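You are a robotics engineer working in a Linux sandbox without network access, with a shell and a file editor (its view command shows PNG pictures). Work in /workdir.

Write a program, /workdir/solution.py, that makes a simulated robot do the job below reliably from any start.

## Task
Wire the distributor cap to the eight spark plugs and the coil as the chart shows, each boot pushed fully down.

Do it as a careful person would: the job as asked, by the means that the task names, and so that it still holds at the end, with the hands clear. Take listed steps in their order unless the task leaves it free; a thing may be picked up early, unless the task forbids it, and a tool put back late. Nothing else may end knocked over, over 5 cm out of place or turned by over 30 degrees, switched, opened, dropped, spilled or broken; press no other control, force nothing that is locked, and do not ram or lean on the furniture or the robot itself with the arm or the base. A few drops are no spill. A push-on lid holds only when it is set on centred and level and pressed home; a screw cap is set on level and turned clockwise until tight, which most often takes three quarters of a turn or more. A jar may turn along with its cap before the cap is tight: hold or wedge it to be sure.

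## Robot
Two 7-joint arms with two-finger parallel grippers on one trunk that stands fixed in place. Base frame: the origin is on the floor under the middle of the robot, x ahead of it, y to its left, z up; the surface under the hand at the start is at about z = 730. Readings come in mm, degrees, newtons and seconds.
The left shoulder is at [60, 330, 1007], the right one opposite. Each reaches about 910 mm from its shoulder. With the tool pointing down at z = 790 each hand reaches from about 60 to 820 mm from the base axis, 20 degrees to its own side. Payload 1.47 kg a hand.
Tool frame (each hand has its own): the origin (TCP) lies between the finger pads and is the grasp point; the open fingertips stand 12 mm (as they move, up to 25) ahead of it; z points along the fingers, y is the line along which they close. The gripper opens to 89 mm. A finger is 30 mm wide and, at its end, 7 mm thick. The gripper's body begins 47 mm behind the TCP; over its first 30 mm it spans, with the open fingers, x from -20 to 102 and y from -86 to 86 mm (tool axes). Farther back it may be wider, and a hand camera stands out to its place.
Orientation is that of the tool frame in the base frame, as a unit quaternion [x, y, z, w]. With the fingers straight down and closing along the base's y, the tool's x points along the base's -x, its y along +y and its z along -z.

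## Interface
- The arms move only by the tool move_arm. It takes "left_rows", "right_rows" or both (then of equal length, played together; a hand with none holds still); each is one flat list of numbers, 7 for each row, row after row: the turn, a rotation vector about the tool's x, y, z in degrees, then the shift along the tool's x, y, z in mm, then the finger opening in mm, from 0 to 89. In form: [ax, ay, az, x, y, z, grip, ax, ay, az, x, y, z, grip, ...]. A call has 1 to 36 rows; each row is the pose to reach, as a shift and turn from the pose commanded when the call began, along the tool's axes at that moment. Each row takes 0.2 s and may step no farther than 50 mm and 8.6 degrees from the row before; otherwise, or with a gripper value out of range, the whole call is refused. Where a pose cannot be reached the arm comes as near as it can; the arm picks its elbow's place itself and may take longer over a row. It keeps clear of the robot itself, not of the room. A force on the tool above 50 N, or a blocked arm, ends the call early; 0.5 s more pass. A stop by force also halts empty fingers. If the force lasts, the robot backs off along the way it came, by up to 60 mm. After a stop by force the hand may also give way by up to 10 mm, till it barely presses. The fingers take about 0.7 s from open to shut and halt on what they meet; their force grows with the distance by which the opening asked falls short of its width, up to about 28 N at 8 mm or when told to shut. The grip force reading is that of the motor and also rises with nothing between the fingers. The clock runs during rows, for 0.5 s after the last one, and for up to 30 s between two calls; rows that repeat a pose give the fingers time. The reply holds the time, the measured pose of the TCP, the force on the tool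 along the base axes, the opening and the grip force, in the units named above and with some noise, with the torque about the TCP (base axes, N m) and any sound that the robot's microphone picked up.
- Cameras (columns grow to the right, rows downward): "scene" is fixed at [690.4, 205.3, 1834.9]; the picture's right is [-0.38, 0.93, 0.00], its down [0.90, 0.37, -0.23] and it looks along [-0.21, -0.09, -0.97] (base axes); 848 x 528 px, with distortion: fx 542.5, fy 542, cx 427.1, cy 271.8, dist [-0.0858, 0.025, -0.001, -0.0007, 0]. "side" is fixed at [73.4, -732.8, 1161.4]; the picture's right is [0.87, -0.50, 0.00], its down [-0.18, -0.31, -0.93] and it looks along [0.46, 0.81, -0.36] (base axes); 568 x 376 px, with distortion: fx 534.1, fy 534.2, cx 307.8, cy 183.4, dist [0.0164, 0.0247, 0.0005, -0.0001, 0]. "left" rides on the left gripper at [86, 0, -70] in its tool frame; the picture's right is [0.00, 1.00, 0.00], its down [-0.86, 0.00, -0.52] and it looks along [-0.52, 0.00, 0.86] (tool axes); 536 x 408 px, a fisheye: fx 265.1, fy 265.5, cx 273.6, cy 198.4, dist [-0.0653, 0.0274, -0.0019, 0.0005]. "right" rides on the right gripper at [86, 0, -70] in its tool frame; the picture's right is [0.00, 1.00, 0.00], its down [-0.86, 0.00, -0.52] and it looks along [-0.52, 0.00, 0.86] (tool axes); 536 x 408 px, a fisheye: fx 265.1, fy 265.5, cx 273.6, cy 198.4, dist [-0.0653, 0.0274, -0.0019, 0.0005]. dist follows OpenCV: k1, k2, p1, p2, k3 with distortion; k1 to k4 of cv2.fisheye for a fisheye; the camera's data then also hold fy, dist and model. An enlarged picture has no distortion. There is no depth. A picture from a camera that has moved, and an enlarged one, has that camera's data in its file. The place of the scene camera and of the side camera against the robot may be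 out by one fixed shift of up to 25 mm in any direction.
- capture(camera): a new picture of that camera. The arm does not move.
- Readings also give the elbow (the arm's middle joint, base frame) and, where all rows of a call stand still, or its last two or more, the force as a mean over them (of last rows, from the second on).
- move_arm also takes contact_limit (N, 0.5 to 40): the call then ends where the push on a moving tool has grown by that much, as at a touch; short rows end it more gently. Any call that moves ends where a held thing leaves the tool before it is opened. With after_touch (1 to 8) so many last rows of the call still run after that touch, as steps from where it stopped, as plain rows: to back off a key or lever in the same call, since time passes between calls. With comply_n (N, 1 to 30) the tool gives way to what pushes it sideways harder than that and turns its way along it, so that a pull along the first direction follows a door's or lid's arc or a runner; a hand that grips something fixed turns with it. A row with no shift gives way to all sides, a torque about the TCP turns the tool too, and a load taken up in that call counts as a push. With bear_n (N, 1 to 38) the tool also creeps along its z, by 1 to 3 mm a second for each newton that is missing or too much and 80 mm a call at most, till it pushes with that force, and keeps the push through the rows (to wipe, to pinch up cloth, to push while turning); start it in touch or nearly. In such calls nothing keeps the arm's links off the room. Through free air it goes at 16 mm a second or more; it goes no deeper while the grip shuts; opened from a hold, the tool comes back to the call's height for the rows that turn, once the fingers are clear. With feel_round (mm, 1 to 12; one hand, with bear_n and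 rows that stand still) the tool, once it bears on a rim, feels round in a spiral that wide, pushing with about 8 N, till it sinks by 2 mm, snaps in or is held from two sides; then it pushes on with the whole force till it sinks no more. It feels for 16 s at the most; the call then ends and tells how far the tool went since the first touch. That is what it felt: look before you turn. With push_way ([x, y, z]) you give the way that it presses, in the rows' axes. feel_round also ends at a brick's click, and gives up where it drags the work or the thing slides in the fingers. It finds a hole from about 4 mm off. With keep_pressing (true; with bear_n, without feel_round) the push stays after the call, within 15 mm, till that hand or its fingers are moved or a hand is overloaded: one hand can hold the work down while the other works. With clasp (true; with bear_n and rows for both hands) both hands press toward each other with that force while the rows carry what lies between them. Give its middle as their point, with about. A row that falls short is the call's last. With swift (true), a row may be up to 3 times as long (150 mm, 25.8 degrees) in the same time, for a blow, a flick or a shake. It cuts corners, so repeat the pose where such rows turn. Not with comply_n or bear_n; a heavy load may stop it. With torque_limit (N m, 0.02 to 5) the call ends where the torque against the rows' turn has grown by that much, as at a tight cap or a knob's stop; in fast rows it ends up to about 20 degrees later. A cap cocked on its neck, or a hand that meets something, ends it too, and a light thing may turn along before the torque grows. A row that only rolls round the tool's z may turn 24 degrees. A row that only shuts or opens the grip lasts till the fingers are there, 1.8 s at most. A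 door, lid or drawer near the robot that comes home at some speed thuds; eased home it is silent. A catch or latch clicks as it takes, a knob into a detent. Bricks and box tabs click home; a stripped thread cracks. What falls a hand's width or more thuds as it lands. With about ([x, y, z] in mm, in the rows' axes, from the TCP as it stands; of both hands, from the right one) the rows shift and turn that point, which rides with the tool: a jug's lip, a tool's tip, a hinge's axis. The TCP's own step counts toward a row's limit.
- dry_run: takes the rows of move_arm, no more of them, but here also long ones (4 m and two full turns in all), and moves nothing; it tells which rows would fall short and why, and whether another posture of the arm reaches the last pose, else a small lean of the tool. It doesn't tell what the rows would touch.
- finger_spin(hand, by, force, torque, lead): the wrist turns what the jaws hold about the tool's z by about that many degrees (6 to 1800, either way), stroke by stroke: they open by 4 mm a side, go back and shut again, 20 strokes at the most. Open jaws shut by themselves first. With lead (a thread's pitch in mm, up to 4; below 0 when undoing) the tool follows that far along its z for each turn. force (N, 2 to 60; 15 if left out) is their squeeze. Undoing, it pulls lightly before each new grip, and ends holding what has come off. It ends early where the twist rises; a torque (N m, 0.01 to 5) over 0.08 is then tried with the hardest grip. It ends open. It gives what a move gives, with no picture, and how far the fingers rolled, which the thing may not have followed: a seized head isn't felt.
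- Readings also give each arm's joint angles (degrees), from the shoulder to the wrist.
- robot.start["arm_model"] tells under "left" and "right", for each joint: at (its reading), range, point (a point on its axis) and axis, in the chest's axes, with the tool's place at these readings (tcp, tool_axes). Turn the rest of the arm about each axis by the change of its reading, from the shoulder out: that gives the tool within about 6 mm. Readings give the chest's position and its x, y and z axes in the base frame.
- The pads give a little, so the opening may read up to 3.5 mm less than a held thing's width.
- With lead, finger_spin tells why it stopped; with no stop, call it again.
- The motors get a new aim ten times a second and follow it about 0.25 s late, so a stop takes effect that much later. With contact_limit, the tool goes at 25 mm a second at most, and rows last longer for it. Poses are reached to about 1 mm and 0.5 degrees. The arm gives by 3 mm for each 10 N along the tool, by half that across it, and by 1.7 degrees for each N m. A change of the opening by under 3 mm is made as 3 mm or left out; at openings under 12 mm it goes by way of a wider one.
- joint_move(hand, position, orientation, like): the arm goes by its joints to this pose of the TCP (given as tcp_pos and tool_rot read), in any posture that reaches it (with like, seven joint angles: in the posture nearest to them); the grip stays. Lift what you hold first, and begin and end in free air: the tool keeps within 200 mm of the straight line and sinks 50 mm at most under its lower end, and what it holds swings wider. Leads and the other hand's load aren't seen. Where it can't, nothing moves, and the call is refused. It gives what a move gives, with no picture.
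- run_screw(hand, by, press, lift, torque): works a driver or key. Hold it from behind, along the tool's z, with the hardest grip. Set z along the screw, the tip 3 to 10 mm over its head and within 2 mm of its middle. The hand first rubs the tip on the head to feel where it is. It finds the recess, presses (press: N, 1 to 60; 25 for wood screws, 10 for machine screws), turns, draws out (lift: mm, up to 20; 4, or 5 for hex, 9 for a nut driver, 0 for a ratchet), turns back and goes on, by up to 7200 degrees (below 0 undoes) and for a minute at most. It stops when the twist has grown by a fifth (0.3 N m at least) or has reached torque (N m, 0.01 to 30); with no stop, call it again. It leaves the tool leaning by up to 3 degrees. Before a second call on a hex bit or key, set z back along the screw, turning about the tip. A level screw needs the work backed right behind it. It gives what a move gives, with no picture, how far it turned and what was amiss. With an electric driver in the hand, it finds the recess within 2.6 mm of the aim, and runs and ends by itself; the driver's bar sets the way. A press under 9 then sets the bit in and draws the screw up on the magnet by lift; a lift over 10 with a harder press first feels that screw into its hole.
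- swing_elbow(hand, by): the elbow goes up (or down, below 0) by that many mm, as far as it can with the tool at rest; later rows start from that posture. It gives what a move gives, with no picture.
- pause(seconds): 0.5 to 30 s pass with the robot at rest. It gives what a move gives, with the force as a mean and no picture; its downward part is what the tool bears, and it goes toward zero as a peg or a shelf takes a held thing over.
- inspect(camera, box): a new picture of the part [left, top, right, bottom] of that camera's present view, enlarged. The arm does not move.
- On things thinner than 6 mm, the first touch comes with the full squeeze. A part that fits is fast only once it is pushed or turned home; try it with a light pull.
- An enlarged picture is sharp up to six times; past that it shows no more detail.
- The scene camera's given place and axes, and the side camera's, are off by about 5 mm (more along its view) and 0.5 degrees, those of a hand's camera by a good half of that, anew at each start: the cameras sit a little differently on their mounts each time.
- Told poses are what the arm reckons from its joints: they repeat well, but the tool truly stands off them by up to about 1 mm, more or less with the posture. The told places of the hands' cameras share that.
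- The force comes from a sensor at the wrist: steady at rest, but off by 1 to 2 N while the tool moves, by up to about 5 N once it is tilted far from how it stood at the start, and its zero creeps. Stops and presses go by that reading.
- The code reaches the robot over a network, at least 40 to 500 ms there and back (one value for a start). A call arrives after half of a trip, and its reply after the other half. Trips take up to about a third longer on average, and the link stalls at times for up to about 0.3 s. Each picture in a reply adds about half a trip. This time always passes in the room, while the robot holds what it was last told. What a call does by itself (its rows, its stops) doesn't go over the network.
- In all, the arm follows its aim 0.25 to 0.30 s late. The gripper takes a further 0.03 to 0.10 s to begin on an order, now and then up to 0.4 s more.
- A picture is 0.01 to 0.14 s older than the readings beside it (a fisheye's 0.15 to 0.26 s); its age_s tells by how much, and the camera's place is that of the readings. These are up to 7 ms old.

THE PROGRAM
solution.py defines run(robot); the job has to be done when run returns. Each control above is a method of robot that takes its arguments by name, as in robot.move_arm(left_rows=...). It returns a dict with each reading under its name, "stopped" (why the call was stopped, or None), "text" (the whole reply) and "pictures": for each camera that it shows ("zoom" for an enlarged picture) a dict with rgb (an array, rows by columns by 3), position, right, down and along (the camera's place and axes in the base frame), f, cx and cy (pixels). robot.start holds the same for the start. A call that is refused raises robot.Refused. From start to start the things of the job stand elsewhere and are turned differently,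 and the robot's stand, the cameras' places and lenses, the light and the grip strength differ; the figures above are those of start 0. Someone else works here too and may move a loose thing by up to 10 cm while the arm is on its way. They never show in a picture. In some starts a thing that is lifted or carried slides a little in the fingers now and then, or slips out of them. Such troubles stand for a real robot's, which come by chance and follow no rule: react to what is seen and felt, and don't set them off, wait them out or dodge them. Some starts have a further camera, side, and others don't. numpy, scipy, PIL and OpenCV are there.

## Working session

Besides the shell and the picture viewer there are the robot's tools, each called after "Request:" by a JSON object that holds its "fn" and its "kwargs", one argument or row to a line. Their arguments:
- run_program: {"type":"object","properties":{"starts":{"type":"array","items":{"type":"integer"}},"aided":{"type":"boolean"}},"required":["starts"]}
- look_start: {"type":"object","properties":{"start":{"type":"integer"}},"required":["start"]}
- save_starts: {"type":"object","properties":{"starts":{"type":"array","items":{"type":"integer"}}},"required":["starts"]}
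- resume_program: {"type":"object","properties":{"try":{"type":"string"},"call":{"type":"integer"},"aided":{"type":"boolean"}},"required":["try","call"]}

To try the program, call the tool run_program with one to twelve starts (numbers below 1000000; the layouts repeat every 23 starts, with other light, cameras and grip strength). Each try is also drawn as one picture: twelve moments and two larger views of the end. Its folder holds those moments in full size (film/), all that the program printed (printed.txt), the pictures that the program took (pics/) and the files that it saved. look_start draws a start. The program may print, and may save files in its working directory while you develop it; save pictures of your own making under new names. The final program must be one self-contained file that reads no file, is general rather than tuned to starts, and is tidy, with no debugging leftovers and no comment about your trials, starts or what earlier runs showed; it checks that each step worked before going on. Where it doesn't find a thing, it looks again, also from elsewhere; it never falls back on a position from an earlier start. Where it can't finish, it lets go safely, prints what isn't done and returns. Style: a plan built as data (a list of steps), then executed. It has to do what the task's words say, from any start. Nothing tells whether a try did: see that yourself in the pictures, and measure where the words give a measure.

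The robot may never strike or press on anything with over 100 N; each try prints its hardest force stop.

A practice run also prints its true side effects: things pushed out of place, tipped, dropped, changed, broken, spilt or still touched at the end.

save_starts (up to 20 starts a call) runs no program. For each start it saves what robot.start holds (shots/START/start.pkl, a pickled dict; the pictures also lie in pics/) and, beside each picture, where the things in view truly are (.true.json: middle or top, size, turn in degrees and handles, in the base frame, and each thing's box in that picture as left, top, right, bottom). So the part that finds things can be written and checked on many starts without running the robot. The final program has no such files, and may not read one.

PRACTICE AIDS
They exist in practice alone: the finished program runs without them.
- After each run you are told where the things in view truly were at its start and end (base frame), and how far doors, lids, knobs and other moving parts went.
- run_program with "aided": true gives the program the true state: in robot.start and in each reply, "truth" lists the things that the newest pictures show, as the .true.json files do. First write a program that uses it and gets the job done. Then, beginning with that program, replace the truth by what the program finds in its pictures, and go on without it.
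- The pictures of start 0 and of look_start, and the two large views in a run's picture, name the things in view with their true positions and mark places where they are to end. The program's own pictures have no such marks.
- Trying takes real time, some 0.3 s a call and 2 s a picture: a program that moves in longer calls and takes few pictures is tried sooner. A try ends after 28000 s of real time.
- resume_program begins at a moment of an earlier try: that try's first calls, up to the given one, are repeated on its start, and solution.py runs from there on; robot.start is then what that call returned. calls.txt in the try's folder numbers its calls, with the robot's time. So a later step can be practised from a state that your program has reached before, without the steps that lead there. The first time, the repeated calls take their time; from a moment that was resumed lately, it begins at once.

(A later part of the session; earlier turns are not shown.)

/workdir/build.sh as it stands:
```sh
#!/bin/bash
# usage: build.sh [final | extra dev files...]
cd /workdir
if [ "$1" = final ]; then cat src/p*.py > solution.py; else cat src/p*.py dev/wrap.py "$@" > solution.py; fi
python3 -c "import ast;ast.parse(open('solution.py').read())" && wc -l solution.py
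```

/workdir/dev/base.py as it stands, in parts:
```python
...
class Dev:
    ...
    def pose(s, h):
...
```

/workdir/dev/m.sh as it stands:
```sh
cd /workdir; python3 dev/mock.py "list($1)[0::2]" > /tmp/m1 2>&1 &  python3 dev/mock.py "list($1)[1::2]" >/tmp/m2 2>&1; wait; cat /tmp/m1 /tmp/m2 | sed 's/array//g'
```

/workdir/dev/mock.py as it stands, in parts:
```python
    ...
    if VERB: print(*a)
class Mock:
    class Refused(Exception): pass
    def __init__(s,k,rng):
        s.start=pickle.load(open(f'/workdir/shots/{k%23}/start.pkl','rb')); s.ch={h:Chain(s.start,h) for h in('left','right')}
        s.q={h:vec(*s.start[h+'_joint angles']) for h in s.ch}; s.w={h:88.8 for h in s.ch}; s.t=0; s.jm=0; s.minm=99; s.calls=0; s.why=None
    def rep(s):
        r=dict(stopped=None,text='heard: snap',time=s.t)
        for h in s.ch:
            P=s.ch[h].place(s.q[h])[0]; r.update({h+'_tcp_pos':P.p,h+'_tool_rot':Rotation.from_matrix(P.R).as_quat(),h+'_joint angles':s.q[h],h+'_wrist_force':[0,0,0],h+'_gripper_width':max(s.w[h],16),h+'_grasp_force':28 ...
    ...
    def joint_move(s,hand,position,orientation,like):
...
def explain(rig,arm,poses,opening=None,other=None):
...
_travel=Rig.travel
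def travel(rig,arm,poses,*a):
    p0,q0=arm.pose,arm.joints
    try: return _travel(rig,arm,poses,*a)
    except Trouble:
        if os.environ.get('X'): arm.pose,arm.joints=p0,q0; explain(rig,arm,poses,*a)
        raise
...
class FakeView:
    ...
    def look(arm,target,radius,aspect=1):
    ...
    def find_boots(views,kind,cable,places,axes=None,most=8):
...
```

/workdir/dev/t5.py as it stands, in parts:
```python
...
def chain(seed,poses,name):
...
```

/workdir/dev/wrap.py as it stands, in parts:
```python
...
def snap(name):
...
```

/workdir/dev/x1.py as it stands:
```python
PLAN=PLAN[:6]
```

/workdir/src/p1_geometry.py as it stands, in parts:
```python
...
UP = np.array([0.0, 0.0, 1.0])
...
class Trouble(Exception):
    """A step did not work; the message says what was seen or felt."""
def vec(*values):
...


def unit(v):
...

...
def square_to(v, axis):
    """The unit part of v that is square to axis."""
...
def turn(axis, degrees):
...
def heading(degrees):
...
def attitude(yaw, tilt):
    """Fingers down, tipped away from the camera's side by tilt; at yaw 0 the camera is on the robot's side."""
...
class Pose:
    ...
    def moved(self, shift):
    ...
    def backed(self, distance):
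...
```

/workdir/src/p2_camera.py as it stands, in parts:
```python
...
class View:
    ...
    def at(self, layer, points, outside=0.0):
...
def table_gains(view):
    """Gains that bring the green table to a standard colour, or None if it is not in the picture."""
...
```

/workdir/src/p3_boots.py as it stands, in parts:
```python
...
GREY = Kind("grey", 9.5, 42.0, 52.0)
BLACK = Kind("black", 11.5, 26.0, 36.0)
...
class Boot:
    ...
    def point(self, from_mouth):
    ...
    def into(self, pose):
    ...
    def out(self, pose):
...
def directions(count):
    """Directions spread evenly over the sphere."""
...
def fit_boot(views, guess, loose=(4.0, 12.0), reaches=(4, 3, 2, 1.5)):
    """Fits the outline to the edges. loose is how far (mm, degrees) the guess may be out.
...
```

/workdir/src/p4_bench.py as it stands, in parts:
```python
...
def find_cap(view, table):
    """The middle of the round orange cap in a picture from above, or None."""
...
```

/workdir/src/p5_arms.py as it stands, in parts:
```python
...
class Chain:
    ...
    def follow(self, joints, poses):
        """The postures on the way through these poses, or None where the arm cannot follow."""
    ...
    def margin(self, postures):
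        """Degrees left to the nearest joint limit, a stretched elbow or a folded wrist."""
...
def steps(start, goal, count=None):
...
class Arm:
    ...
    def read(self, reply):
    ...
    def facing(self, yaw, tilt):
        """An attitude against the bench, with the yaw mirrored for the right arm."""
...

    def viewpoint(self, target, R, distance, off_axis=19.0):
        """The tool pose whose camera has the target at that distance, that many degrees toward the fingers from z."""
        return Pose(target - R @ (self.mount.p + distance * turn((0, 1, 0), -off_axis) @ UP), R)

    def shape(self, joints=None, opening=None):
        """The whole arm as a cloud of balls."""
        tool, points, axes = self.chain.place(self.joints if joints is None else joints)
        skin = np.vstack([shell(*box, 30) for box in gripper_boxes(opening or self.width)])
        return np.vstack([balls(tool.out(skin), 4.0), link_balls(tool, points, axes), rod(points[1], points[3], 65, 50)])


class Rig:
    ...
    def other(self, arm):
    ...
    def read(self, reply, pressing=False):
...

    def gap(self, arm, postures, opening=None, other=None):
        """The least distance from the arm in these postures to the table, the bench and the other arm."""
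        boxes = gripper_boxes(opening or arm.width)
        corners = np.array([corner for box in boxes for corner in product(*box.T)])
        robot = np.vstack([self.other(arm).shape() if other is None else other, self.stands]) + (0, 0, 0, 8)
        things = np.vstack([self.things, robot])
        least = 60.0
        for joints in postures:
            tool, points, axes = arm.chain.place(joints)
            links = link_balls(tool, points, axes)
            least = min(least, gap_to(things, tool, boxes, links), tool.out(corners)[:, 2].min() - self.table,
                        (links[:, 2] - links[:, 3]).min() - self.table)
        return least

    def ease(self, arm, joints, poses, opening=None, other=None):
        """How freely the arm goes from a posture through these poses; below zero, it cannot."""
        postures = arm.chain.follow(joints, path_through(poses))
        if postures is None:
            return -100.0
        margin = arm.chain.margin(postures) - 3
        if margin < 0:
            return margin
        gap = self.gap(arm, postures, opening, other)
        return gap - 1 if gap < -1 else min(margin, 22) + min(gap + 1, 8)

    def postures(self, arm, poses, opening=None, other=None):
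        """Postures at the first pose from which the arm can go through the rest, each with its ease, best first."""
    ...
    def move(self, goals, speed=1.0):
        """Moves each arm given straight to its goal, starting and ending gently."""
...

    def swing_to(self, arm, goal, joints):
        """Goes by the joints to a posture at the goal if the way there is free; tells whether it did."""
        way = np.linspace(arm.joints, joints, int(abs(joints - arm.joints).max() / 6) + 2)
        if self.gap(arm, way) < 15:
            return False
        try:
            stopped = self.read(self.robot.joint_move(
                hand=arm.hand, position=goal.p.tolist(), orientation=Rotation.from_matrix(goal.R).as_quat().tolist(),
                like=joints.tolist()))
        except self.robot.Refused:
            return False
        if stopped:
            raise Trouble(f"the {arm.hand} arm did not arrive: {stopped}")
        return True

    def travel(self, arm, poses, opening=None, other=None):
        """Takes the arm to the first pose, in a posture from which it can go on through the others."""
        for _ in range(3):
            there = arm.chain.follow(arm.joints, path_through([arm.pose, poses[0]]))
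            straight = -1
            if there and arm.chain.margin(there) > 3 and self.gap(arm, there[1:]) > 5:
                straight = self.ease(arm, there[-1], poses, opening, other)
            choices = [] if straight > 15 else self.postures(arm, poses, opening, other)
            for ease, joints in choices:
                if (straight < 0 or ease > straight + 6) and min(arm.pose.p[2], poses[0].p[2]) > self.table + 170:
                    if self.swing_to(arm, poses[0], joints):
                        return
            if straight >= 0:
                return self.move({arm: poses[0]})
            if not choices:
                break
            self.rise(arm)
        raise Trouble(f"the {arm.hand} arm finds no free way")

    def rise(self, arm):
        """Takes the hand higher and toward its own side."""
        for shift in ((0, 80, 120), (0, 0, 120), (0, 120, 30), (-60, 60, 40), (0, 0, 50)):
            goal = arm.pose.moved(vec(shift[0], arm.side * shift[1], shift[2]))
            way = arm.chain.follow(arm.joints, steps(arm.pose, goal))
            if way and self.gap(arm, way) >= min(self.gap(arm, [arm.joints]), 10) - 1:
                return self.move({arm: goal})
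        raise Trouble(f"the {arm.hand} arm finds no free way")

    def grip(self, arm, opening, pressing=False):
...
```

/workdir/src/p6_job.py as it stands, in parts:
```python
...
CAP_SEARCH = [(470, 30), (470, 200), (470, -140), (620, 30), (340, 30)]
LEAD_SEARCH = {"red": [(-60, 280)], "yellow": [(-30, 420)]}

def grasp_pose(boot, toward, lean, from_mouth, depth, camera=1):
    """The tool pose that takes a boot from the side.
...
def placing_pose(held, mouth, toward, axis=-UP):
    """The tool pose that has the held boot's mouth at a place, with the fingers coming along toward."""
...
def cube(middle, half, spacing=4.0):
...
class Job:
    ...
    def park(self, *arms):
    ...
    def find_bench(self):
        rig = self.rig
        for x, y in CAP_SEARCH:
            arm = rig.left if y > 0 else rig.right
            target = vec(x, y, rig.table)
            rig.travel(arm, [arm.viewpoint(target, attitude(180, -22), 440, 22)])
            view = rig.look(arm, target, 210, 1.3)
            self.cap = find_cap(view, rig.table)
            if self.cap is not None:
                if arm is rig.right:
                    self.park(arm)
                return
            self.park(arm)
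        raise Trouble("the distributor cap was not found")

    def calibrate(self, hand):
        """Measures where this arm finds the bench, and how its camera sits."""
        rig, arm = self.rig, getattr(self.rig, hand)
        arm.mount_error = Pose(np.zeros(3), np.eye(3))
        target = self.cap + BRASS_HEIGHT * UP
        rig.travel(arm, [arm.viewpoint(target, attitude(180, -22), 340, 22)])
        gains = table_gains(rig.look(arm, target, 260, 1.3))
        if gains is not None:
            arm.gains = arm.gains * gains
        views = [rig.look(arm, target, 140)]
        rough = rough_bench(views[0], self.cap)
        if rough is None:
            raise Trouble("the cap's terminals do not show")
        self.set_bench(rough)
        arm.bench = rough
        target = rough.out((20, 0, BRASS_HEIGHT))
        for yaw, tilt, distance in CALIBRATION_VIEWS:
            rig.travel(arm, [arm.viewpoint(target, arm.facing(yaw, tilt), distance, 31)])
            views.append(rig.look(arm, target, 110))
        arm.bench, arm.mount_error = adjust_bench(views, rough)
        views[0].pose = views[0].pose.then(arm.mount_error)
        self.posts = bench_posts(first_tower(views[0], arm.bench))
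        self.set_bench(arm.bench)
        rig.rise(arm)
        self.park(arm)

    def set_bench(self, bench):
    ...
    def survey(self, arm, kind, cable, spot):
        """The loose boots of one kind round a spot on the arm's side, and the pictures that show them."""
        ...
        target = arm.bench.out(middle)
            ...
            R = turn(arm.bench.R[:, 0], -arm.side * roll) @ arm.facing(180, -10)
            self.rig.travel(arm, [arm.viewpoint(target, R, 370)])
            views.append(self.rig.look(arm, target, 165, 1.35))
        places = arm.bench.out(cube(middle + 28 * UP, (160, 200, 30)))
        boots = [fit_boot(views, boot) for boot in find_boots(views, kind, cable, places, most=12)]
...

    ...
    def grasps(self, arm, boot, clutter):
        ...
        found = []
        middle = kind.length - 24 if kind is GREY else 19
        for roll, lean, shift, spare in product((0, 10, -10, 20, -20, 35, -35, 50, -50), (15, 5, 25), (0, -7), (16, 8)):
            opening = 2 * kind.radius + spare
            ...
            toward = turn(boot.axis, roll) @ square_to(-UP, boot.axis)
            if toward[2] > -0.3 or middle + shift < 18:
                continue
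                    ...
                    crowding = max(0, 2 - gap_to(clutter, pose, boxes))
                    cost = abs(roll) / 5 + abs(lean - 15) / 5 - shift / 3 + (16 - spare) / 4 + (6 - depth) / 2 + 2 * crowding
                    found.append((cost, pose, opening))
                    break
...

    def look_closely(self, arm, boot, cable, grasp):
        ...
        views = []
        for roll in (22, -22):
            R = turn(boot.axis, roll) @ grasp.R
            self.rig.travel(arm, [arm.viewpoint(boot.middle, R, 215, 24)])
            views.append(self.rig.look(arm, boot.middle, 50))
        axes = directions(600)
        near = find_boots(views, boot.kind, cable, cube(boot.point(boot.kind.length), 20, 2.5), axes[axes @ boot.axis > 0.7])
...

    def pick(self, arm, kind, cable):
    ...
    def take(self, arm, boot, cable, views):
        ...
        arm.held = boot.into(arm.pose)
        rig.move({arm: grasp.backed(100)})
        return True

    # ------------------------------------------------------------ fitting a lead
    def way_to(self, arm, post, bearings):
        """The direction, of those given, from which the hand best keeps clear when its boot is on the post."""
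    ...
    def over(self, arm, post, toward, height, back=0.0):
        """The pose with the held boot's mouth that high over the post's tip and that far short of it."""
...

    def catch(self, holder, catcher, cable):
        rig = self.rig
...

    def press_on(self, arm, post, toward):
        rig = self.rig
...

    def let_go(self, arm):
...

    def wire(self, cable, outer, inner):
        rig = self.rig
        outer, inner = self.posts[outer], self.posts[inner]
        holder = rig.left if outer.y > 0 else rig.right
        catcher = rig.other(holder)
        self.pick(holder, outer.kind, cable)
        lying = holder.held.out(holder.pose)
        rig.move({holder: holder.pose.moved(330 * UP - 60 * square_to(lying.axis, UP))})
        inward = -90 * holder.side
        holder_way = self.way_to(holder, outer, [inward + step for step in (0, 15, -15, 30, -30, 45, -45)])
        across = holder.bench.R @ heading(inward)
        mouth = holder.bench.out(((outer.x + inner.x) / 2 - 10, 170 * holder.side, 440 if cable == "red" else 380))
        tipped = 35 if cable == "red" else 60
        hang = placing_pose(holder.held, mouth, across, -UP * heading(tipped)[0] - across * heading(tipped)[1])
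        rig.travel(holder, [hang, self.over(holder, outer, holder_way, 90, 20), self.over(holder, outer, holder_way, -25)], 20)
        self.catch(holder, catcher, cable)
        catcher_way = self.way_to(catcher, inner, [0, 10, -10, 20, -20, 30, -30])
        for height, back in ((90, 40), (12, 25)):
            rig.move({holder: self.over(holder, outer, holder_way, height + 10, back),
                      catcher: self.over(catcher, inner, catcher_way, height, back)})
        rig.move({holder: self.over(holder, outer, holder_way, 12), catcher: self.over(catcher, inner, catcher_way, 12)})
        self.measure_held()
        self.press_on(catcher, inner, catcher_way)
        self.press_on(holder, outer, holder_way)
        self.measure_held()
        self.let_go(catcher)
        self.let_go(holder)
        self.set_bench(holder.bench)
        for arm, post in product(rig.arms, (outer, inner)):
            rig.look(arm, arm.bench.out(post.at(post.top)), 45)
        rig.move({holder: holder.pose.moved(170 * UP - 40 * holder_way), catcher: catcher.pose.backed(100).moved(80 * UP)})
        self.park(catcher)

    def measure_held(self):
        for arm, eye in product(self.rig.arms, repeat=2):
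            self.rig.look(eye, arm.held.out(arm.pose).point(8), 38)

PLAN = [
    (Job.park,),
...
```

```bash
cd /workdir; python3 - <<'E'
s=open('/workdir/src/p5_arms.py').read()
a=s.index('    def swing_to('); b=s.index('    def rise(')
s=s[:a]+'''    def swing_to(self, arm, goal, joints):
        """Goes by the joints to a posture at the goal if the way there is free; tells whether it did."""
        way = np.linspace(arm.joints, joints, int(abs(joints - arm.joints).max() / 6) + 2)
        if min(arm.pose.p[2], goal.p[2]) < self.table + 170 or self.gap(arm, way) < 15:
            return False
        try:
            stopped = self.read(self.robot.joint_move(
                hand=arm.hand, position=goal.p.tolist(), orientation=Rotation.from_matrix(goal.R).as_quat().tolist(),
                like=joints.tolist()))
        except self.robot.Refused:
            return False
        if stopped:
            raise Trouble(f"the {arm.hand} arm did not arrive: {stopped}")
        return True

    def try_travel(self, arm, poses, opening):
        """Takes the arm to the first pose, in a posture from which it can go through the rest; tells whether it did."""
        way = arm.chain.follow(arm.joints, steps(arm.pose, poses[0]))
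        straight = -1
        if way and arm.chain.margin(way) > min(3, arm.chain.margin(arm.joints) - 1):
            if self.gap(arm, way) > min(6, self.gap(arm, [arm.joints]) - 1):
                straight = self.ease(arm, way[-1], poses, opening)
        if straight < 20:
            for ease, joints in self.postures(arm, poses, opening):
                if (straight < 0 or ease > straight + 6) and self.swing_to(arm, poses[0], joints):
                    return True
        if straight >= 0:
            self.move({arm: poses[0]})
        return straight >= 0

    def travel(self, arm, *choices, opening=None):
        """Takes the arm to the start of the first list of poses that it can follow, and returns that list."""
        for attempt in range(3):
            for poses in choices:
                if self.try_travel(arm, poses, opening):
                    return poses
            choices = [poses for poses in choices if self.postures(arm, poses, opening)]
            if not choices or attempt == 2:
                raise Trouble(f"the {arm.hand} arm finds no free way")
            self.rise(arm)

    def view(self, arm, target, R, distance, radius, aspect=1.0, off_axis=22.0):
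        """Takes the camera to a view of the target in that attitude, or as near to it as can be, and looks."""
        toward_shoulder = unit(np.cross(target - arm.chain.points[1], UP))
        self.travel(arm, *[[arm.viewpoint(target, turn(toward_shoulder, lean) @ R, distance + farther, off_axis)]
                           for lean, farther in ((0, 0), (0, 35), (12, 0), (0, 70), (12, 50), (25, 0), (25, 60), (38, 0))])
        return self.look(arm, target, radius, aspect)

'''+s[b:]
s=s.replace('''    def viewpoint(self, target, R, distance, off_axis=19.0):''','''    def viewpoint(self, target, R, distance, off_axis):''')
s=s.replace("opening=None, other=None)","opening=None)").replace(", opening, other)",", opening)").replace("self.other(arm).shape() if other is None else other","self.other(arm).shape()")
s=s.replace('''    def gap(self, arm, postures, opening=None):''','''    def gap(self, arm, postures, opening=None, other=None):''').replace("np.vstack([self.other(arm).shape(), self.stands])","np.vstack([self.other(arm).shape() if other is None else other, self.stands])")
open('/workdir/src/p5_arms.py','w').write(s)

s=open('/workdir/src/p6_job.py').read()
s=s.replace('''            rig.travel(arm, [arm.viewpoint(target, attitude(180, -22), 440, 22)])
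            view = rig.look(arm, target, 210, 1.3)
            self.cap = find_cap(view, rig.table)
''','''            self.cap = find_cap(rig.view(arm, target, attitude(180, -22), 440, 210, 1.3), rig.table)
''')
s=s.replace('''        rig.travel(arm, [arm.viewpoint(target, attitude(180, -22), 340, 22)])
        gains = table_gains(rig.look(arm, target, 260, 1.3))
''','''        gains = table_gains(rig.view(arm, target, attitude(180, -22), 340, 260, 1.3))
''')
s=s.replace('''            rig.travel(arm, [arm.viewpoint(target, arm.facing(yaw, tilt), distance, 31)])
            views.append(rig.look(arm, target, 110))
''','''            views.append(rig.view(arm, target, arm.facing(yaw, tilt), distance, 110, off_axis=31))
''').replace('''        rig.rise(arm)
        self.park(arm)
''','''        self.park(arm)
''')
s=s.replace('''            self.rig.travel(arm, [arm.viewpoint(target, R, 370)])
            views.append(self.rig.look(arm, target, 165, 1.35))
''','''            views.append(self.rig.view(arm, target, R, 370, 165, 1.35, 19))
''')
s=s.replace('''        for roll in (22, -22):
            R = turn(boot.axis, roll) @ grasp.R
            self.rig.travel(arm, [arm.viewpoint(boot.middle, R, 215, 24)])
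            views.append(self.rig.look(arm, boot.middle, 50))
''','''        for roll in (22, -22):
            views.append(self.rig.view(arm, boot.middle, turn(boot.axis, roll) @ grasp.R, 215, 50, off_axis=24))
''')
s=s.replace('''        rig.move({arm: grasp.backed(100)})
        return True''','''        rig.move({arm: grasp.backed(100)})
        rig.move({arm: arm.pose.moved(70 * UP)})
        return True''')
a=s.index('    def catch('); b=s.index('    def press_on(')
s=s[:a]+'''    def hang(self, holder, cable, post, toward):
        """Lifts the lead clear on its own side, then holds it so that its free end hangs in front of the robot."""
        rig, bench = self.rig, holder.bench
        height, tipped = HANGING[cable][:2]

        def holding(x, y, across):
            return placing_pose(holder.held, vec(x, y, rig.table + height), across, -UP * heading(tipped)[0] - across * heading(tipped)[1])

        aside = holder.side * np.clip(holder.side * bench.into(holder.pose.p)[1], 270, 400)
        rig.travel(holder, *[[holding(x, bench.out((0, aside, 0))[1], heading(0))] for x in (420, 360, 300)])
        onward = [self.over(holder, post, toward, 90, 40), self.over(holder, post, toward, post.seat - post.top)]
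        rig.travel(holder, *[[holding(430, 0.5 * bench.p[1] + 170 * holder.side, heading(-bearing * holder.side)), *onward]
                             for bearing in (90, 75, 105)], opening=2 * post.kind.radius)

    def catch(self, holder, catcher, cable):
        rig = self.rig
        held = holder.held.out(holder.pose)
        reach, drop = HANGING[cable][2:]
        expected = held.point(held.kind.length) + reach * square_to(-held.axis, UP) - drop * UP
        views = [rig.view(catcher, expected, attitude(yaw * catcher.side, 35), 260, 90, off_axis=19) for yaw in (-35, 8)]
        views.append(rig.look(holder, expected, 80))
        axes = directions(400)
        found = find_boots(views, BLACK, cable, cube(expected, 70), axes[axes[:, 2] < -0.6])
        if not found:
            raise Trouble("the hanging boot does not show")
        boot = fit_boot(views, found[0])
        grasp = grasp_pose(boot, heading(0), 55, 12, -2, -1)
        views = [rig.view(catcher, boot.middle, turn(UP, yaw * catcher.side) @ grasp.R, 200, 40, off_axis=25) for yaw in (15, -25)]
        boot = fit_boot(views, boot)
        grasp = grasp_pose(boot, heading(0), 55, 12, -2, -1)
        catcher.opening = 50
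        rig.travel(catcher, [grasp.backed(70), grasp], opening=50)
        rig.move({catcher: grasp}, 0.6)
        view = rig.look(catcher, boot.middle, 40)
        rig.grip(catcher, 0)
        catcher.held = boot.into(catcher.pose)
        view = rig.look(catcher, boot.middle, 40)

'''+s[b:]
a=s.index('    def wire('); b=s.index('PLAN = [')
s=s[:a]+'''    def wire(self, cable, outer, inner):
        rig = self.rig
        outer, inner = self.posts[outer], self.posts[inner]
        holder = rig.left if outer.y > 0 else rig.right
        catcher = rig.other(holder)
        self.pick(holder, outer.kind, cable)
        holder_way = self.way_to(holder, outer, [step - 90 * holder.side for step in (0, 15, -15, 30, -30, 45, -45)])
        self.hang(holder, cable, outer, holder_way)
        self.catch(holder, catcher, cable)
        catcher_way = self.way_to(catcher, inner, [0, 10, -10, 20, -20, 30, -30])
        for height, back in ((110, 40), (12, 25)):
            rig.move({holder: self.over(holder, outer, holder_way, height + 25, 35),
                      catcher: self.over(catcher, inner, catcher_way, height, back)})
        rig.move({catcher: self.over(catcher, inner, catcher_way, 12)})
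        self.measure_held(catcher)
        self.press_on(catcher, inner, catcher_way)
        self.measure_held(catcher)
        self.let_go(catcher)
        rig.move({holder: self.over(holder, outer, holder_way, 12)})
        self.measure_held(holder)
        self.press_on(holder, outer, holder_way)
        self.measure_held(holder)
        self.let_go(holder)
        self.set_bench(holder.bench)
        for arm, post in product(rig.arms, (outer, inner)):
            rig.look(arm, arm.bench.out(post.at(post.top)), 45)
        rig.move({holder: holder.pose.moved(170 * UP - 40 * holder_way), catcher: catcher.pose.backed(60).moved(80 * UP)})
        self.park(catcher)

    def measure_held(self, arm):
        for eye in self.rig.arms:
            self.rig.look(eye, arm.held.out(arm.pose).point(8), 38)


'''+s[b:]
s=s.replace('''LEAD_SEARCH =''','''HANGING = {"red": (420, 35, 135, 170), "yellow": (360, 60, 105, 80)}
LEAD_SEARCH =''')
open('/workdir/src/p6_job.py','w').write(s)
s=open('/workdir/dev/mock.py').read()
s=s.replace('''def travel(rig,arm,poses,*a):''','''def travel(rig,arm,*ch,**k):''').replace("_travel(rig,arm,poses,*a)","_travel(rig,arm,*ch,**k)").replace("explain(rig,arm,poses,*a)","explain(rig,arm,ch[0],**k)")
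open('/workdir/dev/mock.py','w').write(s)
E
X=1 bash dev/m.sh "range(16)" | cut -c1-260
```

```text
0 [ 410. -115.] -16 t 894 calls 581 jm 13 pics 249 minmargin 7 mingap 13 ['wire', ['red', 'plug 3', 'tower 3']] cpu 10 ok
2 [410. 175.] -16 t 895 calls 582 jm 23 pics 249 minmargin 1 mingap 4 ['wire', ['red', 'plug 8', 'tower 8']] cpu 10 ok
4 [ 410. -115.] 16 t 507 calls 326 jm 11 pics 145 minmargin 6 mingap 11 ['wire', ['red', 'plug 3', 'tower 3']] cpu 6 FAIL ['yellow', 'coil', 'centre'] the right arm did not arrive: out of reach ['wire:282']
   EXPLAIN right from [ 433. -209. 1118.] [ 111.   64. -134.  118.   50.   96.  -25.] to [(([ 430.,  -70., 1118.]), ([ 0.  ,  0.26, -0.97]), ([0.  , 0.97, 0.26])), (([558., 165., 943.]), ([-0.69,  0.67, -0.26]), ([-0.19,  0.18,  0.97])), (([529., 193., 836.]),
       [ 25. -11.   3. 107.  14.  78. -64.] cannot follow
       [ 24. -11.   4. 107.  14.  78. -64.] cannot follow
       [ 43. -11. -13. 107.  11.  77. -61.] cannot follow
       [ -6. -13.  30. 106.  21.  80. -69.] cannot follow
       [ 75. -15. -40. 107.   3.  76. -55.] cannot follow
6 [410. 175.] 16 t 456 calls 281 jm 5 pics 126 minmargin 11 mingap 10 ['wire', ['red', 'plug 3', 'tower 3']] cpu 5 FAIL ['yellow', 'coil', 'centre'] the right arm finds no free way ['wire:263', 'hang:208']
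   EXPLAIN left from [ 423.   91. 1143.] [  46.  -26.  -12.  120.   -2.   63. -168.] to [(([ 415.,   73., 1123.]), ([ 0.36, -0.11, -0.92]), ([-0.93, -0.04, -0.36])), (([ 441.,   65., 1058.]), ([ 0.36, -0.11, -0.92]), ([-0.93, -0.04, -0.36]))] other [ 430.  -71
       [  29.  -24.    8.  122.   -5.   61. -140.] [  28.  -19.    8.  128.   -6.   49. -139.] margin 35 gap 3.8 alone 60.0 swing 4
       [  22.  -25.   14.  122.   -1.   61. -143.] [  21.  -20.   15.  128.   -2.   49. -141.] margin 32 gap 3.8 alone 60.0 swing 4
       [  44.  -24.   -3.  122.  -11.   62. -135.] [  43.  -19.   -5.  128.  -12.   50. -134.] margin 40 gap 3.8 alone 60.0 swing 4
       [   2.  -28.   29.  122.    9.   61. -151.] [   1.  -23.   32.  128.    8.   50. -149.] margin 24 gap 3.8 alone 60.0 swing 4
       [  73.  -27.  -25.  121.  -25.   65. -124.] [  73.  -22.  -30.  127.  -25.   53. -124.] margin 51 gap 3.8 alone 60.0 swing 4
8 [456. 171.] -6 t 477 calls 288 jm 9 pics 131 minmargin 4 mingap 10 ['wire', ['red', 'plug 3', 'tower 3']] cpu 6 FAIL ['yellow', 'coil', 'centre'] the left arm finds no free way ['wire:264', 'catch:228']
   EXPLAIN right from [ 433. -448. 1118.] [ 109.   37. -145.  121.   30.   79.  -43.] to [(([ 430., -184., 1118.]), ([ 0.  ,  0.26, -0.97]), ([-0.  ,  0.97,  0.26])), (([690., -79., 943.]), ([-0.63,  0.73, -0.26]), ([-0.17,  0.2 ,  0.97])), (([664., -49., 836.
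       [ 19. -19.  -5. 113.  13.  82. -77.] cannot follow
       [ 20. -19.  -6. 113.  13.  82. -77.] cannot follow
       [ 38. -20. -20. 113.   7.  81. -72.] cannot follow
       [-13. -20.  21. 112.  22.  85. -85.] cannot follow
       [ 69. -28. -43. 113.  -6.  81. -60.] cannot follow
10 [544. -55.] 11 t 450 calls 281 jm 9 pics 126 minmargin 19 mingap 10 ['wire', ['red', 'plug 3', 'tower 3']] cpu 5 FAIL ['yellow', 'coil', 'centre'] the right arm finds no free way ['wire:263', 'hang:208']
12 [445. 160.] -10 t 904 calls 581 jm 24 pics 249 minmargin 6 mingap 0 ['wire', ['red', 'plug 7', 'tower 7']] cpu 9 ok
   EXPLAIN right from [ 433. -408. 1118.] [ 50. -46. -40. 123. -33.  81.  17.] to [(([ 430., -162., 1118.]), ([ 0.  ,  0.26, -0.97]), ([-0.  ,  0.97,  0.26])), (([670., -45., 943.]), ([-0.57,  0.78, -0.26]), ([-0.15,  0.21,  0.97])), (([646., -13., 836.]), ([-
       [ 20. -18.  -3. 112.  13.  81. -75.] cannot follow
       [ 21. -18.  -4. 112.  13.  81. -74.] cannot follow
       [ 39. -19. -19. 113.   8.  80. -70.] cannot follow
       [-12. -19.  22. 112.  22.  84. -82.] cannot follow
       [ 71. -26. -42. 113.  -4.  80. -59.] cannot follow
14 [526. -10.] 6 t 449 calls 281 jm 6 pics 126 minmargin 23 mingap 11 ['wire', ['red', 'plug 3', 'tower 3']] cpu 4 FAIL ['yellow', 'coil', 'centre'] the right arm finds no free way ['wire:263', 'hang:208']
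1 [ 550. -115.] -16 t 895 calls 582 jm 19 pics 249 minmargin 7 mingap 10 ['wire', ['red', 'plug 3', 'tower 3']] cpu 9 ok
3 [550. 175.] -16 t 198 calls 101 jm 4 pics 55 minmargin 10 mingap 14 ['wire', 'catch', ['red', 'plug 6', 'tower 6']] cpu 3 FAIL ['red', 'plug 3', 'tower 3'] the left arm did not arrive: out of reach ['wire:267']
   EXPLAIN right from [ 429. -499. 1117.] [ 104.   38. -149.  127.   39.   72.  -55.] to [(([ 430., -219., 1117.]), ([ 0.  ,  0.42, -0.91]), ([-0.  ,  0.91,  0.42])), (([ 698., -126.,  938.]), ([-0.72,  0.69, -0.09]), ([-0.06,  0.06,  1.  ])), (([669., -98., 8
       [ 17. -21. -12. 117.  21.  82. -87.] cannot follow
       [ 21. -22. -16. 117.  19.  81. -86.] cannot follow
       [ 38. -24. -28. 118.  14.  79. -81.] cannot follow
       [-17. -21.  15. 116.  30.  87. -96.] cannot follow
       [ 68. -37. -47. 118.  -4.  78. -65.] cannot follow
5 [ 550. -115.] 16 t 450 calls 281 jm 10 pics 126 minmargin 10 mingap 10 ['wire', ['red', 'plug 3', 'tower 3']] cpu 6 FAIL ['yellow', 'coil', 'centre'] the right arm finds no free way ['wire:263', 'hang:208']
   EXPLAIN right from [ 433. -209. 1118.] [ 148.   38. -143.  122.   22.   75.   -2.] to [(([ 430.,  -70., 1118.]), ([ 0.  ,  0.26, -0.97]), ([-0.  ,  0.97,  0.26])), (([698., 165., 943.]), ([-0.69,  0.67, -0.26]), ([-0.19,  0.18,  0.97])), (([669., 193., 836.
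       [ 25. -11.   3. 107.  14.  78. -64.] cannot follow
       [ 24. -11.   4. 107.  14.  78. -64.] cannot follow
       [ 43. -11. -13. 107.  11.  77. -61.] cannot follow
       [ -6. -13.  30. 106.  21.  79. -69.] cannot follow
       [ 75. -15. -40. 107.   3.  76. -55.] cannot follow
7 [550. 175.] 16 t 459 calls 281 jm 8 pics 126 minmargin 6 mingap 10 ['wire', ['red', 'plug 3', 'tower 3']] cpu 6 FAIL ['yellow', 'coil', 'centre'] the right arm finds no free way ['wire:263', 'hang:208']
   EXPLAIN right from [ 433. -410. 1119.] [ 48. -45. -39. 123. -31.  80.  15.] to [(([ 430., -173., 1118.]), ([ 0.  ,  0.26, -0.97]), ([0.  , 0.97, 0.26])), (([674., -74., 943.]), ([-0.53,  0.81, -0.26]), ([-0.14,  0.22,  0.97])), (([652., -41., 836.]), ([-0.5
       [ 20. -18.  -4. 113.  13.  82. -76.] cannot follow
       [ 21. -18.  -5. 113.  13.  81. -76.] cannot follow
       [ 39. -20. -19. 113.   8.  80. -71.] cannot follow
       [-13. -20.  22. 112.  22.  85. -84.] cannot follow
       [ 70. -27. -42. 113.  -5.  80. -59.] cannot follow
9 [532. -32.] 3 t 446 calls 281 jm 7 pics 126 minmargin 11 mingap 10 ['wire', ['red', 'plug 3', 'tower 3']] cpu 5 FAIL ['yellow', 'coil', 'centre'] the right arm finds no free way ['wire:263', 'hang:208']
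11 [428.  30.] 3 t 885 calls 581 jm 17 pics 249 minmargin 16 mingap 10 ['wire', ['red', 'plug 3', 'tower 3']] cpu 9 ok
   EXPLAIN right from [ 433. -253. 1118.] [ 62. -39. -33. 123. -29.  79.  36.] to [(([ 430.,  -91., 1118.]), ([ 0.  ,  0.26, -0.97]), ([-0.  ,  0.97,  0.26])), (([677., 107., 943.]), ([-0.62,  0.74, -0.26]), ([-0.17,  0.2 ,  0.97])), (([651., 138., 836.]), ([-
       [ 24. -13.   2. 108.  14.  78. -66.] cannot follow
       [ 23. -13.   3. 108.  14.  78. -67.] cannot follow
       [ 42. -13. -14. 109.  10.  77. -63.] cannot follow
       [ -8. -15.  28. 108.  21.  81. -72.] cannot follow
       [ 74. -18. -40. 109.   1.  77. -56.] cannot follow
13 [531. 133.] 10 t 453 calls 281 jm 7 pics 126 minmargin 13 mingap 10 ['wire', ['red', 'plug 3', 'tower 3']] cpu 5 FAIL ['yellow', 'coil', 'centre'] the right arm finds no free way ['wire:263', 'hang:208']
15 [507. 122.] -5 t 511 calls 326 jm 8 pics 145 minmargin 9 mingap 10 ['wire', ['red', 'plug 3', 'tower 3']] cpu 5 FAIL ['yellow', 'coil', 'centre'] the right arm did not arrive: out of reach ['wire:282']
```

```bash
cd /workdir; python3 - <<'E'
s=open('/workdir/src/p6_job.py').read()
s=s.replace('''        middle = kind.length - 24 if kind is GREY else 19
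        for roll, lean, shift, spare in product((0, 10, -10, 20, -20, 35, -35, 50, -50), (15, 5, 25), (0, -7), (16, 8)):''','''        middle, leans = (28, (15, 5, 25)) if kind is GREY else (16, (35, 28))
        for roll, lean, shift, spare in product((0, 10, -10, 20, -20, 35, -35, 50, -50), leans, (0, -7), (16, 8)):''')
s=s.replace("middle + shift < 18","middle + shift < 15").replace("abs(lean - 15) / 5","abs(lean - leans[0]) / 5")
s=s.replace('"yellow": (360, 60, 105, 80)','"yellow": (360, 40, 120, 60)')
s=s.replace('''        rig.move({holder: holder.pose.moved(170 * UP - 40 * holder_way), catcher: catcher.pose.backed(60).moved(80 * UP)})
        self.park(catcher)
''','''        rig.travel(holder, *[[holder.pose.moved(up * UP - out * holder_way)] for up, out in ((170, 40), (120, 0), (60, 0))])
        rig.travel(catcher, *[[catcher.pose.backed(back).moved(up * UP)] for back, up in ((60, 80), (30, 50), (0, 40))])
        self.park(catcher)
        snap("s_" + inner.name.replace(" ", ""))
''')
open('/workdir/src/p6_job.py','w').write(s)
s=open('/workdir/dev/mock.py').read()
s=s.replace("class Mock:","def snap(*a): pass\nclass Mock:")
open('/workdir/dev/mock.py','w').write(s)
E
bash dev/m.sh "range(16)" | cut -c1-260; ./build.sh dev/x1.py
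```

```text
0 [ 410. -115.] -16 t 908 calls 590 jm 13 pics 249 minmargin 7 mingap 13 ['wire', ['red', 'plug 3', 'tower 3']] cpu 10 ok
2 [410. 175.] -16 t 478 calls 292 jm 14 pics 131 minmargin 0 mingap 10 ['wire', ['red', 'plug 3', 'tower 3']] cpu 6 FAIL ['yellow', 'coil', 'centre'] the left arm finds no free way ['wire:264', 'catch:228']
4 [ 410. -115.] 16 t 906 calls 590 jm 19 pics 249 minmargin 3 mingap 7 ['wire', ['yellow', 'coil', 'centre']] cpu 10 ok
6 [410. 175.] 16 t 913 calls 590 jm 13 pics 249 minmargin 11 mingap 10 ['wire', ['red', 'plug 3', 'tower 3']] cpu 9 ok
8 [456. 171.] -6 t 482 calls 290 jm 9 pics 131 minmargin 6 mingap 10 ['wire', ['red', 'plug 3', 'tower 3']] cpu 5 FAIL ['yellow', 'coil', 'centre'] the left arm finds no free way ['wire:264', 'catch:228']
10 [544. -55.] 11 t 454 calls 284 jm 9 pics 126 minmargin 11 mingap 10 ['wire', ['red', 'plug 3', 'tower 3']] cpu 5 FAIL ['yellow', 'coil', 'centre'] the right arm did not arrive: out of reach ['wire:261', 'pick:154', 'take:176']
12 [445. 160.] -10 t 920 calls 590 jm 24 pics 249 minmargin 8 mingap -0 ['wire', ['red', 'plug 7', 'tower 7']] cpu 10 ok
14 [526. -10.] 6 t 907 calls 590 jm 15 pics 249 minmargin 4 mingap 11 ['wire', ['red', 'plug 3', 'tower 3']] cpu 9 ok
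1 [ 550. -115.] -16 t 910 calls 591 jm 19 pics 249 minmargin 7 mingap 10 ['wire', ['red', 'plug 3', 'tower 3']] cpu 10 ok
3 [550. 175.] -16 t 200 calls 102 jm 4 pics 55 minmargin 10 mingap 14 ['wire', 'catch', ['red', 'plug 6', 'tower 6']] cpu 3 FAIL ['red', 'plug 3', 'tower 3'] the left arm did not arrive: out of reach ['wire:267']
5 [ 550. -115.] 16 t 446 calls 278 jm 10 pics 123 minmargin 10 mingap 10 ['wire', ['red', 'plug 3', 'tower 3']] cpu 6 FAIL ['yellow', 'coil', 'centre'] no yellow lead could be picked up ['wire:261', 'pick:156']
7 [550. 175.] 16 t 467 calls 285 jm 8 pics 126 minmargin 5 mingap 10 ['wire', ['red', 'plug 3', 'tower 3']] cpu 6 FAIL ['yellow', 'coil', 'centre'] the right arm finds no free way ['wire:263', 'hang:208']
9 [532. -32.] 3 t 900 calls 590 jm 14 pics 249 minmargin 11 mingap 10 ['wire', ['red', 'plug 3', 'tower 3']] cpu 9 ok
11 [428.  30.] 3 t 900 calls 590 jm 18 pics 249 minmargin 15 mingap 10 ['wire', ['red', 'plug 3', 'tower 3']] cpu 9 ok
13 [531. 133.] 10 t 458 calls 284 jm 8 pics 126 minmargin 5 mingap 10 ['wire', ['red', 'plug 3', 'tower 3']] cpu 5 FAIL ['yellow', 'coil', 'centre'] the right arm did not arrive: out of reach ['wire:261', 'pick:154', 'take:176']
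15 [507. 122.] -5 t 912 calls 590 jm 15 pics 249 minmargin 11 mingap 10 ['wire', ['red', 'plug 3', 'tower 3']] cpu 9 ok
1231 solution.py
```

Request:
{"fn": "run_program", "kwargs": {
  "starts": [0,5,19]
}}

```text
start 0: the program ran to its end; ended at 264 s after 217 calls; force stops 0; side effects: none; picture: runs/011_start0/film.png
truly, at the start (base frame, mm): red plug lead middle [536.0, 310.0, 735.0]; long grey boot middle [378.0, 302.0, 739.0], turned -87.0 degrees; short black boot middle [686.0, 318.0, 741.0], turned -87.0 degrees; red plug lead middle [448.0, -106.0, 735.0]; long grey boot middle [290.0, -101.0, 739.0], turned -92.0 degrees; short black boot middle [598.0, -111.0, 741.0], turned -92.0 degrees; red plug lead middle [569.0, 389.0, 737.0]; long grey boot middle [419.0, 340.0, 739.0], turned -75.0 degrees; short black boot middle [712.0, 436.0, 741.0], turned -69.0 degrees; red plug lead middle [451.0, -169.0, 735.0]; long grey boot middle [293.0, -158.0, 739.0], turned -94.0 degrees; short black boot middle [601.0, -179.0, 741.0], turned -94.0 degrees; red plug lead middle [472.0, 397.0, 735.0]; long grey boot middle [315.0, 416.0, 739.0], turned -92.0 degrees; short black boot middle [617.0, 361.0, 741.0], turned -109.0 degrees; red plug lead middle [517.0, -237.0, 735.0]
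truly, at the end (base frame, mm): red plug lead middle [536.0, 310.0, 735.0]; long grey boot middle [378.0, 302.0, 739.0], turned -87.0 degrees; short black boot middle [686.0, 318.0, 741.0], turned -87.0 degrees; red plug lead middle [448.0, -106.0, 735.0]; long grey boot middle [290.0, -101.0, 739.0], turned -92.0 degrees; short black boot middle [598.0, -111.0, 741.0], turned -92.0 degrees; red plug lead middle [569.0, 389.0, 737.0]; long grey boot middle [419.0, 340.0, 739.0], turned -75.0 degrees; short black boot middle [712.0, 436.0, 741.0], turned -69.0 degrees; red plug lead middle [474.0, 37.0, 906.0]; long grey boot middle [461.0, -17.0, 819.0], turned -5.0 degrees; short black boot middle [470.0, 80.0, 831.0], turned 15.0 degrees; red plug lead middle [472.0, 397.0, 735.0]; long grey boot middle [315.0, 416.0, 739.0], turned -92.0 degrees; short black boot middle [617.0, 361.0, 741.0], turned -109.0 degrees; red plug lead middle [517.0, -237.0, 735.0]

start 5: the program ran to its end; ended at 342 s after 236 calls; force stops 0; side effects: none; picture: runs/011_start5/film.png
truly, at the start (base frame, mm): red plug lead middle [540.0, 365.0, 735.0]; long grey boot middle [383.0, 343.0, 739.0], turned -82.0 degrees; short black boot middle [689.0, 385.0, 741.0], turned -82.0 degrees; red plug lead middle [593.0, -33.0, 735.0]; long grey boot middle [435.0, -21.0, 739.0], turned -94.0 degrees; short black boot middle [743.0, -45.0, 741.0], turned -94.0 degrees; red plug lead middle [482.0, 416.0, 735.0]; long grey boot middle [324.0, 408.0, 739.0], turned -87.0 degrees; short black boot middle [633.0, 424.0, 741.0], turned -87.0 degrees; red plug lead middle [612.0, -111.0, 735.0]; long grey boot middle [455.0, -89.0, 739.0], turned -96.0 degrees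; short black boot middle [758.0, -146.0, 741.0], turned -108.0 degrees; red plug lead middle [568.0, 510.0, 735.0]; long grey boot middle [410.0, 493.0, 739.0], turned -84.0 degrees; short black boot middle [717.0, 527.0, 741.0], turned -84.0 degrees; red plug lead middle [567.0, -138.0, 735.0]
truly, at the end (base frame, mm): red plug lead middle [540.0, 365.0, 735.0]; long grey boot middle [383.0, 343.0, 739.0], turned -82.0 degrees; short black boot middle [689.0, 385.0, 741.0], turned -82.0 degrees; red plug lead middle [593.0, -33.0, 735.0]; long grey boot middle [435.0, -21.0, 739.0], turned -94.0 degrees; short black boot middle [743.0, -45.0, 741.0], turned -94.0 degrees; red plug lead middle [482.0, 416.0, 735.0]; long grey boot middle [324.0, 408.0, 739.0], turned -87.0 degrees; short black boot middle [633.0, 424.0, 741.0], turned -87.0 degrees; red plug lead middle [612.0, -111.0, 735.0]; long grey boot middle [455.0, -89.0, 739.0], turned -96.0 degrees; short black boot middle [758.0, -146.0, 741.0], turned -108.0 degrees; red plug lead middle [568.0, 510.0, 735.0]; long grey boot middle [410.0, 493.0, 739.0], turned -84.0 degrees; short black boot middle [717.0, 527.0, 741.0], turned -84.0 degrees; red plug lead middle [567.0, -138.0, 735.0]

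start 19: the program ran to its end; ended at 268 s after 222 calls; force stops 0; side effects: none; picture: runs/011_start19/film.png
truly, at the start (base frame, mm): red plug lead middle [509.0, 249.0, 735.0]; long grey boot middle [356.0, 209.0, 739.0], turned -75.0 degrees; short black boot middle [655.0, 287.0, 741.0], turned -75.0 degrees; red plug lead middle [641.0, -140.0, 735.0]; long grey boot middle [483.0, -159.0, 739.0], turned -83.0 degrees; short black boot middle [790.0, -121.0, 741.0], turned -83.0 degrees; red plug lead middle [470.0, 303.0, 735.0]; long grey boot middle [320.0, 250.0, 739.0], turned -71.0 degrees; short black boot middle [612.0, 352.0, 741.0], turned -71.0 degrees; red plug lead middle [598.0, -192.0, 735.0]; long grey boot middle [445.0, -235.0, 739.0], turned -74.0 degrees; short black boot middle [742.0, -151.0, 741.0], turned -74.0 degrees; red plug lead middle [548.0, 386.0, 735.0]; long grey boot middle [400.0, 330.0, 739.0], turned -63.0 degrees; short black boot middle [695.0, 415.0, 741.0], turned -83.0 degrees; red plug lead middle [742.0, -261.0, 735.0]
truly, at the end (base frame, mm): red plug lead middle [509.0, 249.0, 735.0]; long grey boot middle [356.0, 209.0, 739.0], turned -75.0 degrees; short black boot middle [655.0, 287.0, 741.0], turned -75.0 degrees; red plug lead middle [641.0, -140.0, 735.0]; long grey boot middle [483.0, -159.0, 739.0], turned -83.0 degrees; short black boot middle [790.0, -121.0, 741.0], turned -83.0 degrees; red plug lead middle [470.0, 303.0, 735.0]; long grey boot middle [320.0, 250.0, 739.0], turned -71.0 degrees; short black boot middle [612.0, 352.0, 741.0], turned -71.0 degrees; red plug lead middle [598.0, -192.0, 735.0]; long grey boot middle [445.0, -235.0, 739.0], turned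 -74.0 degrees; short black boot middle [742.0, -151.0, 741.0], turned -74.0 degrees; red plug lead middle [548.0, 386.0, 735.0]; long grey boot middle [400.0, 330.0, 739.0], turned -63.0 degrees; short black boot middle [695.0, 415.0, 741.0], turned -83.0 degrees; red plug lead middle [741.0, -262.0, 735.0]
```

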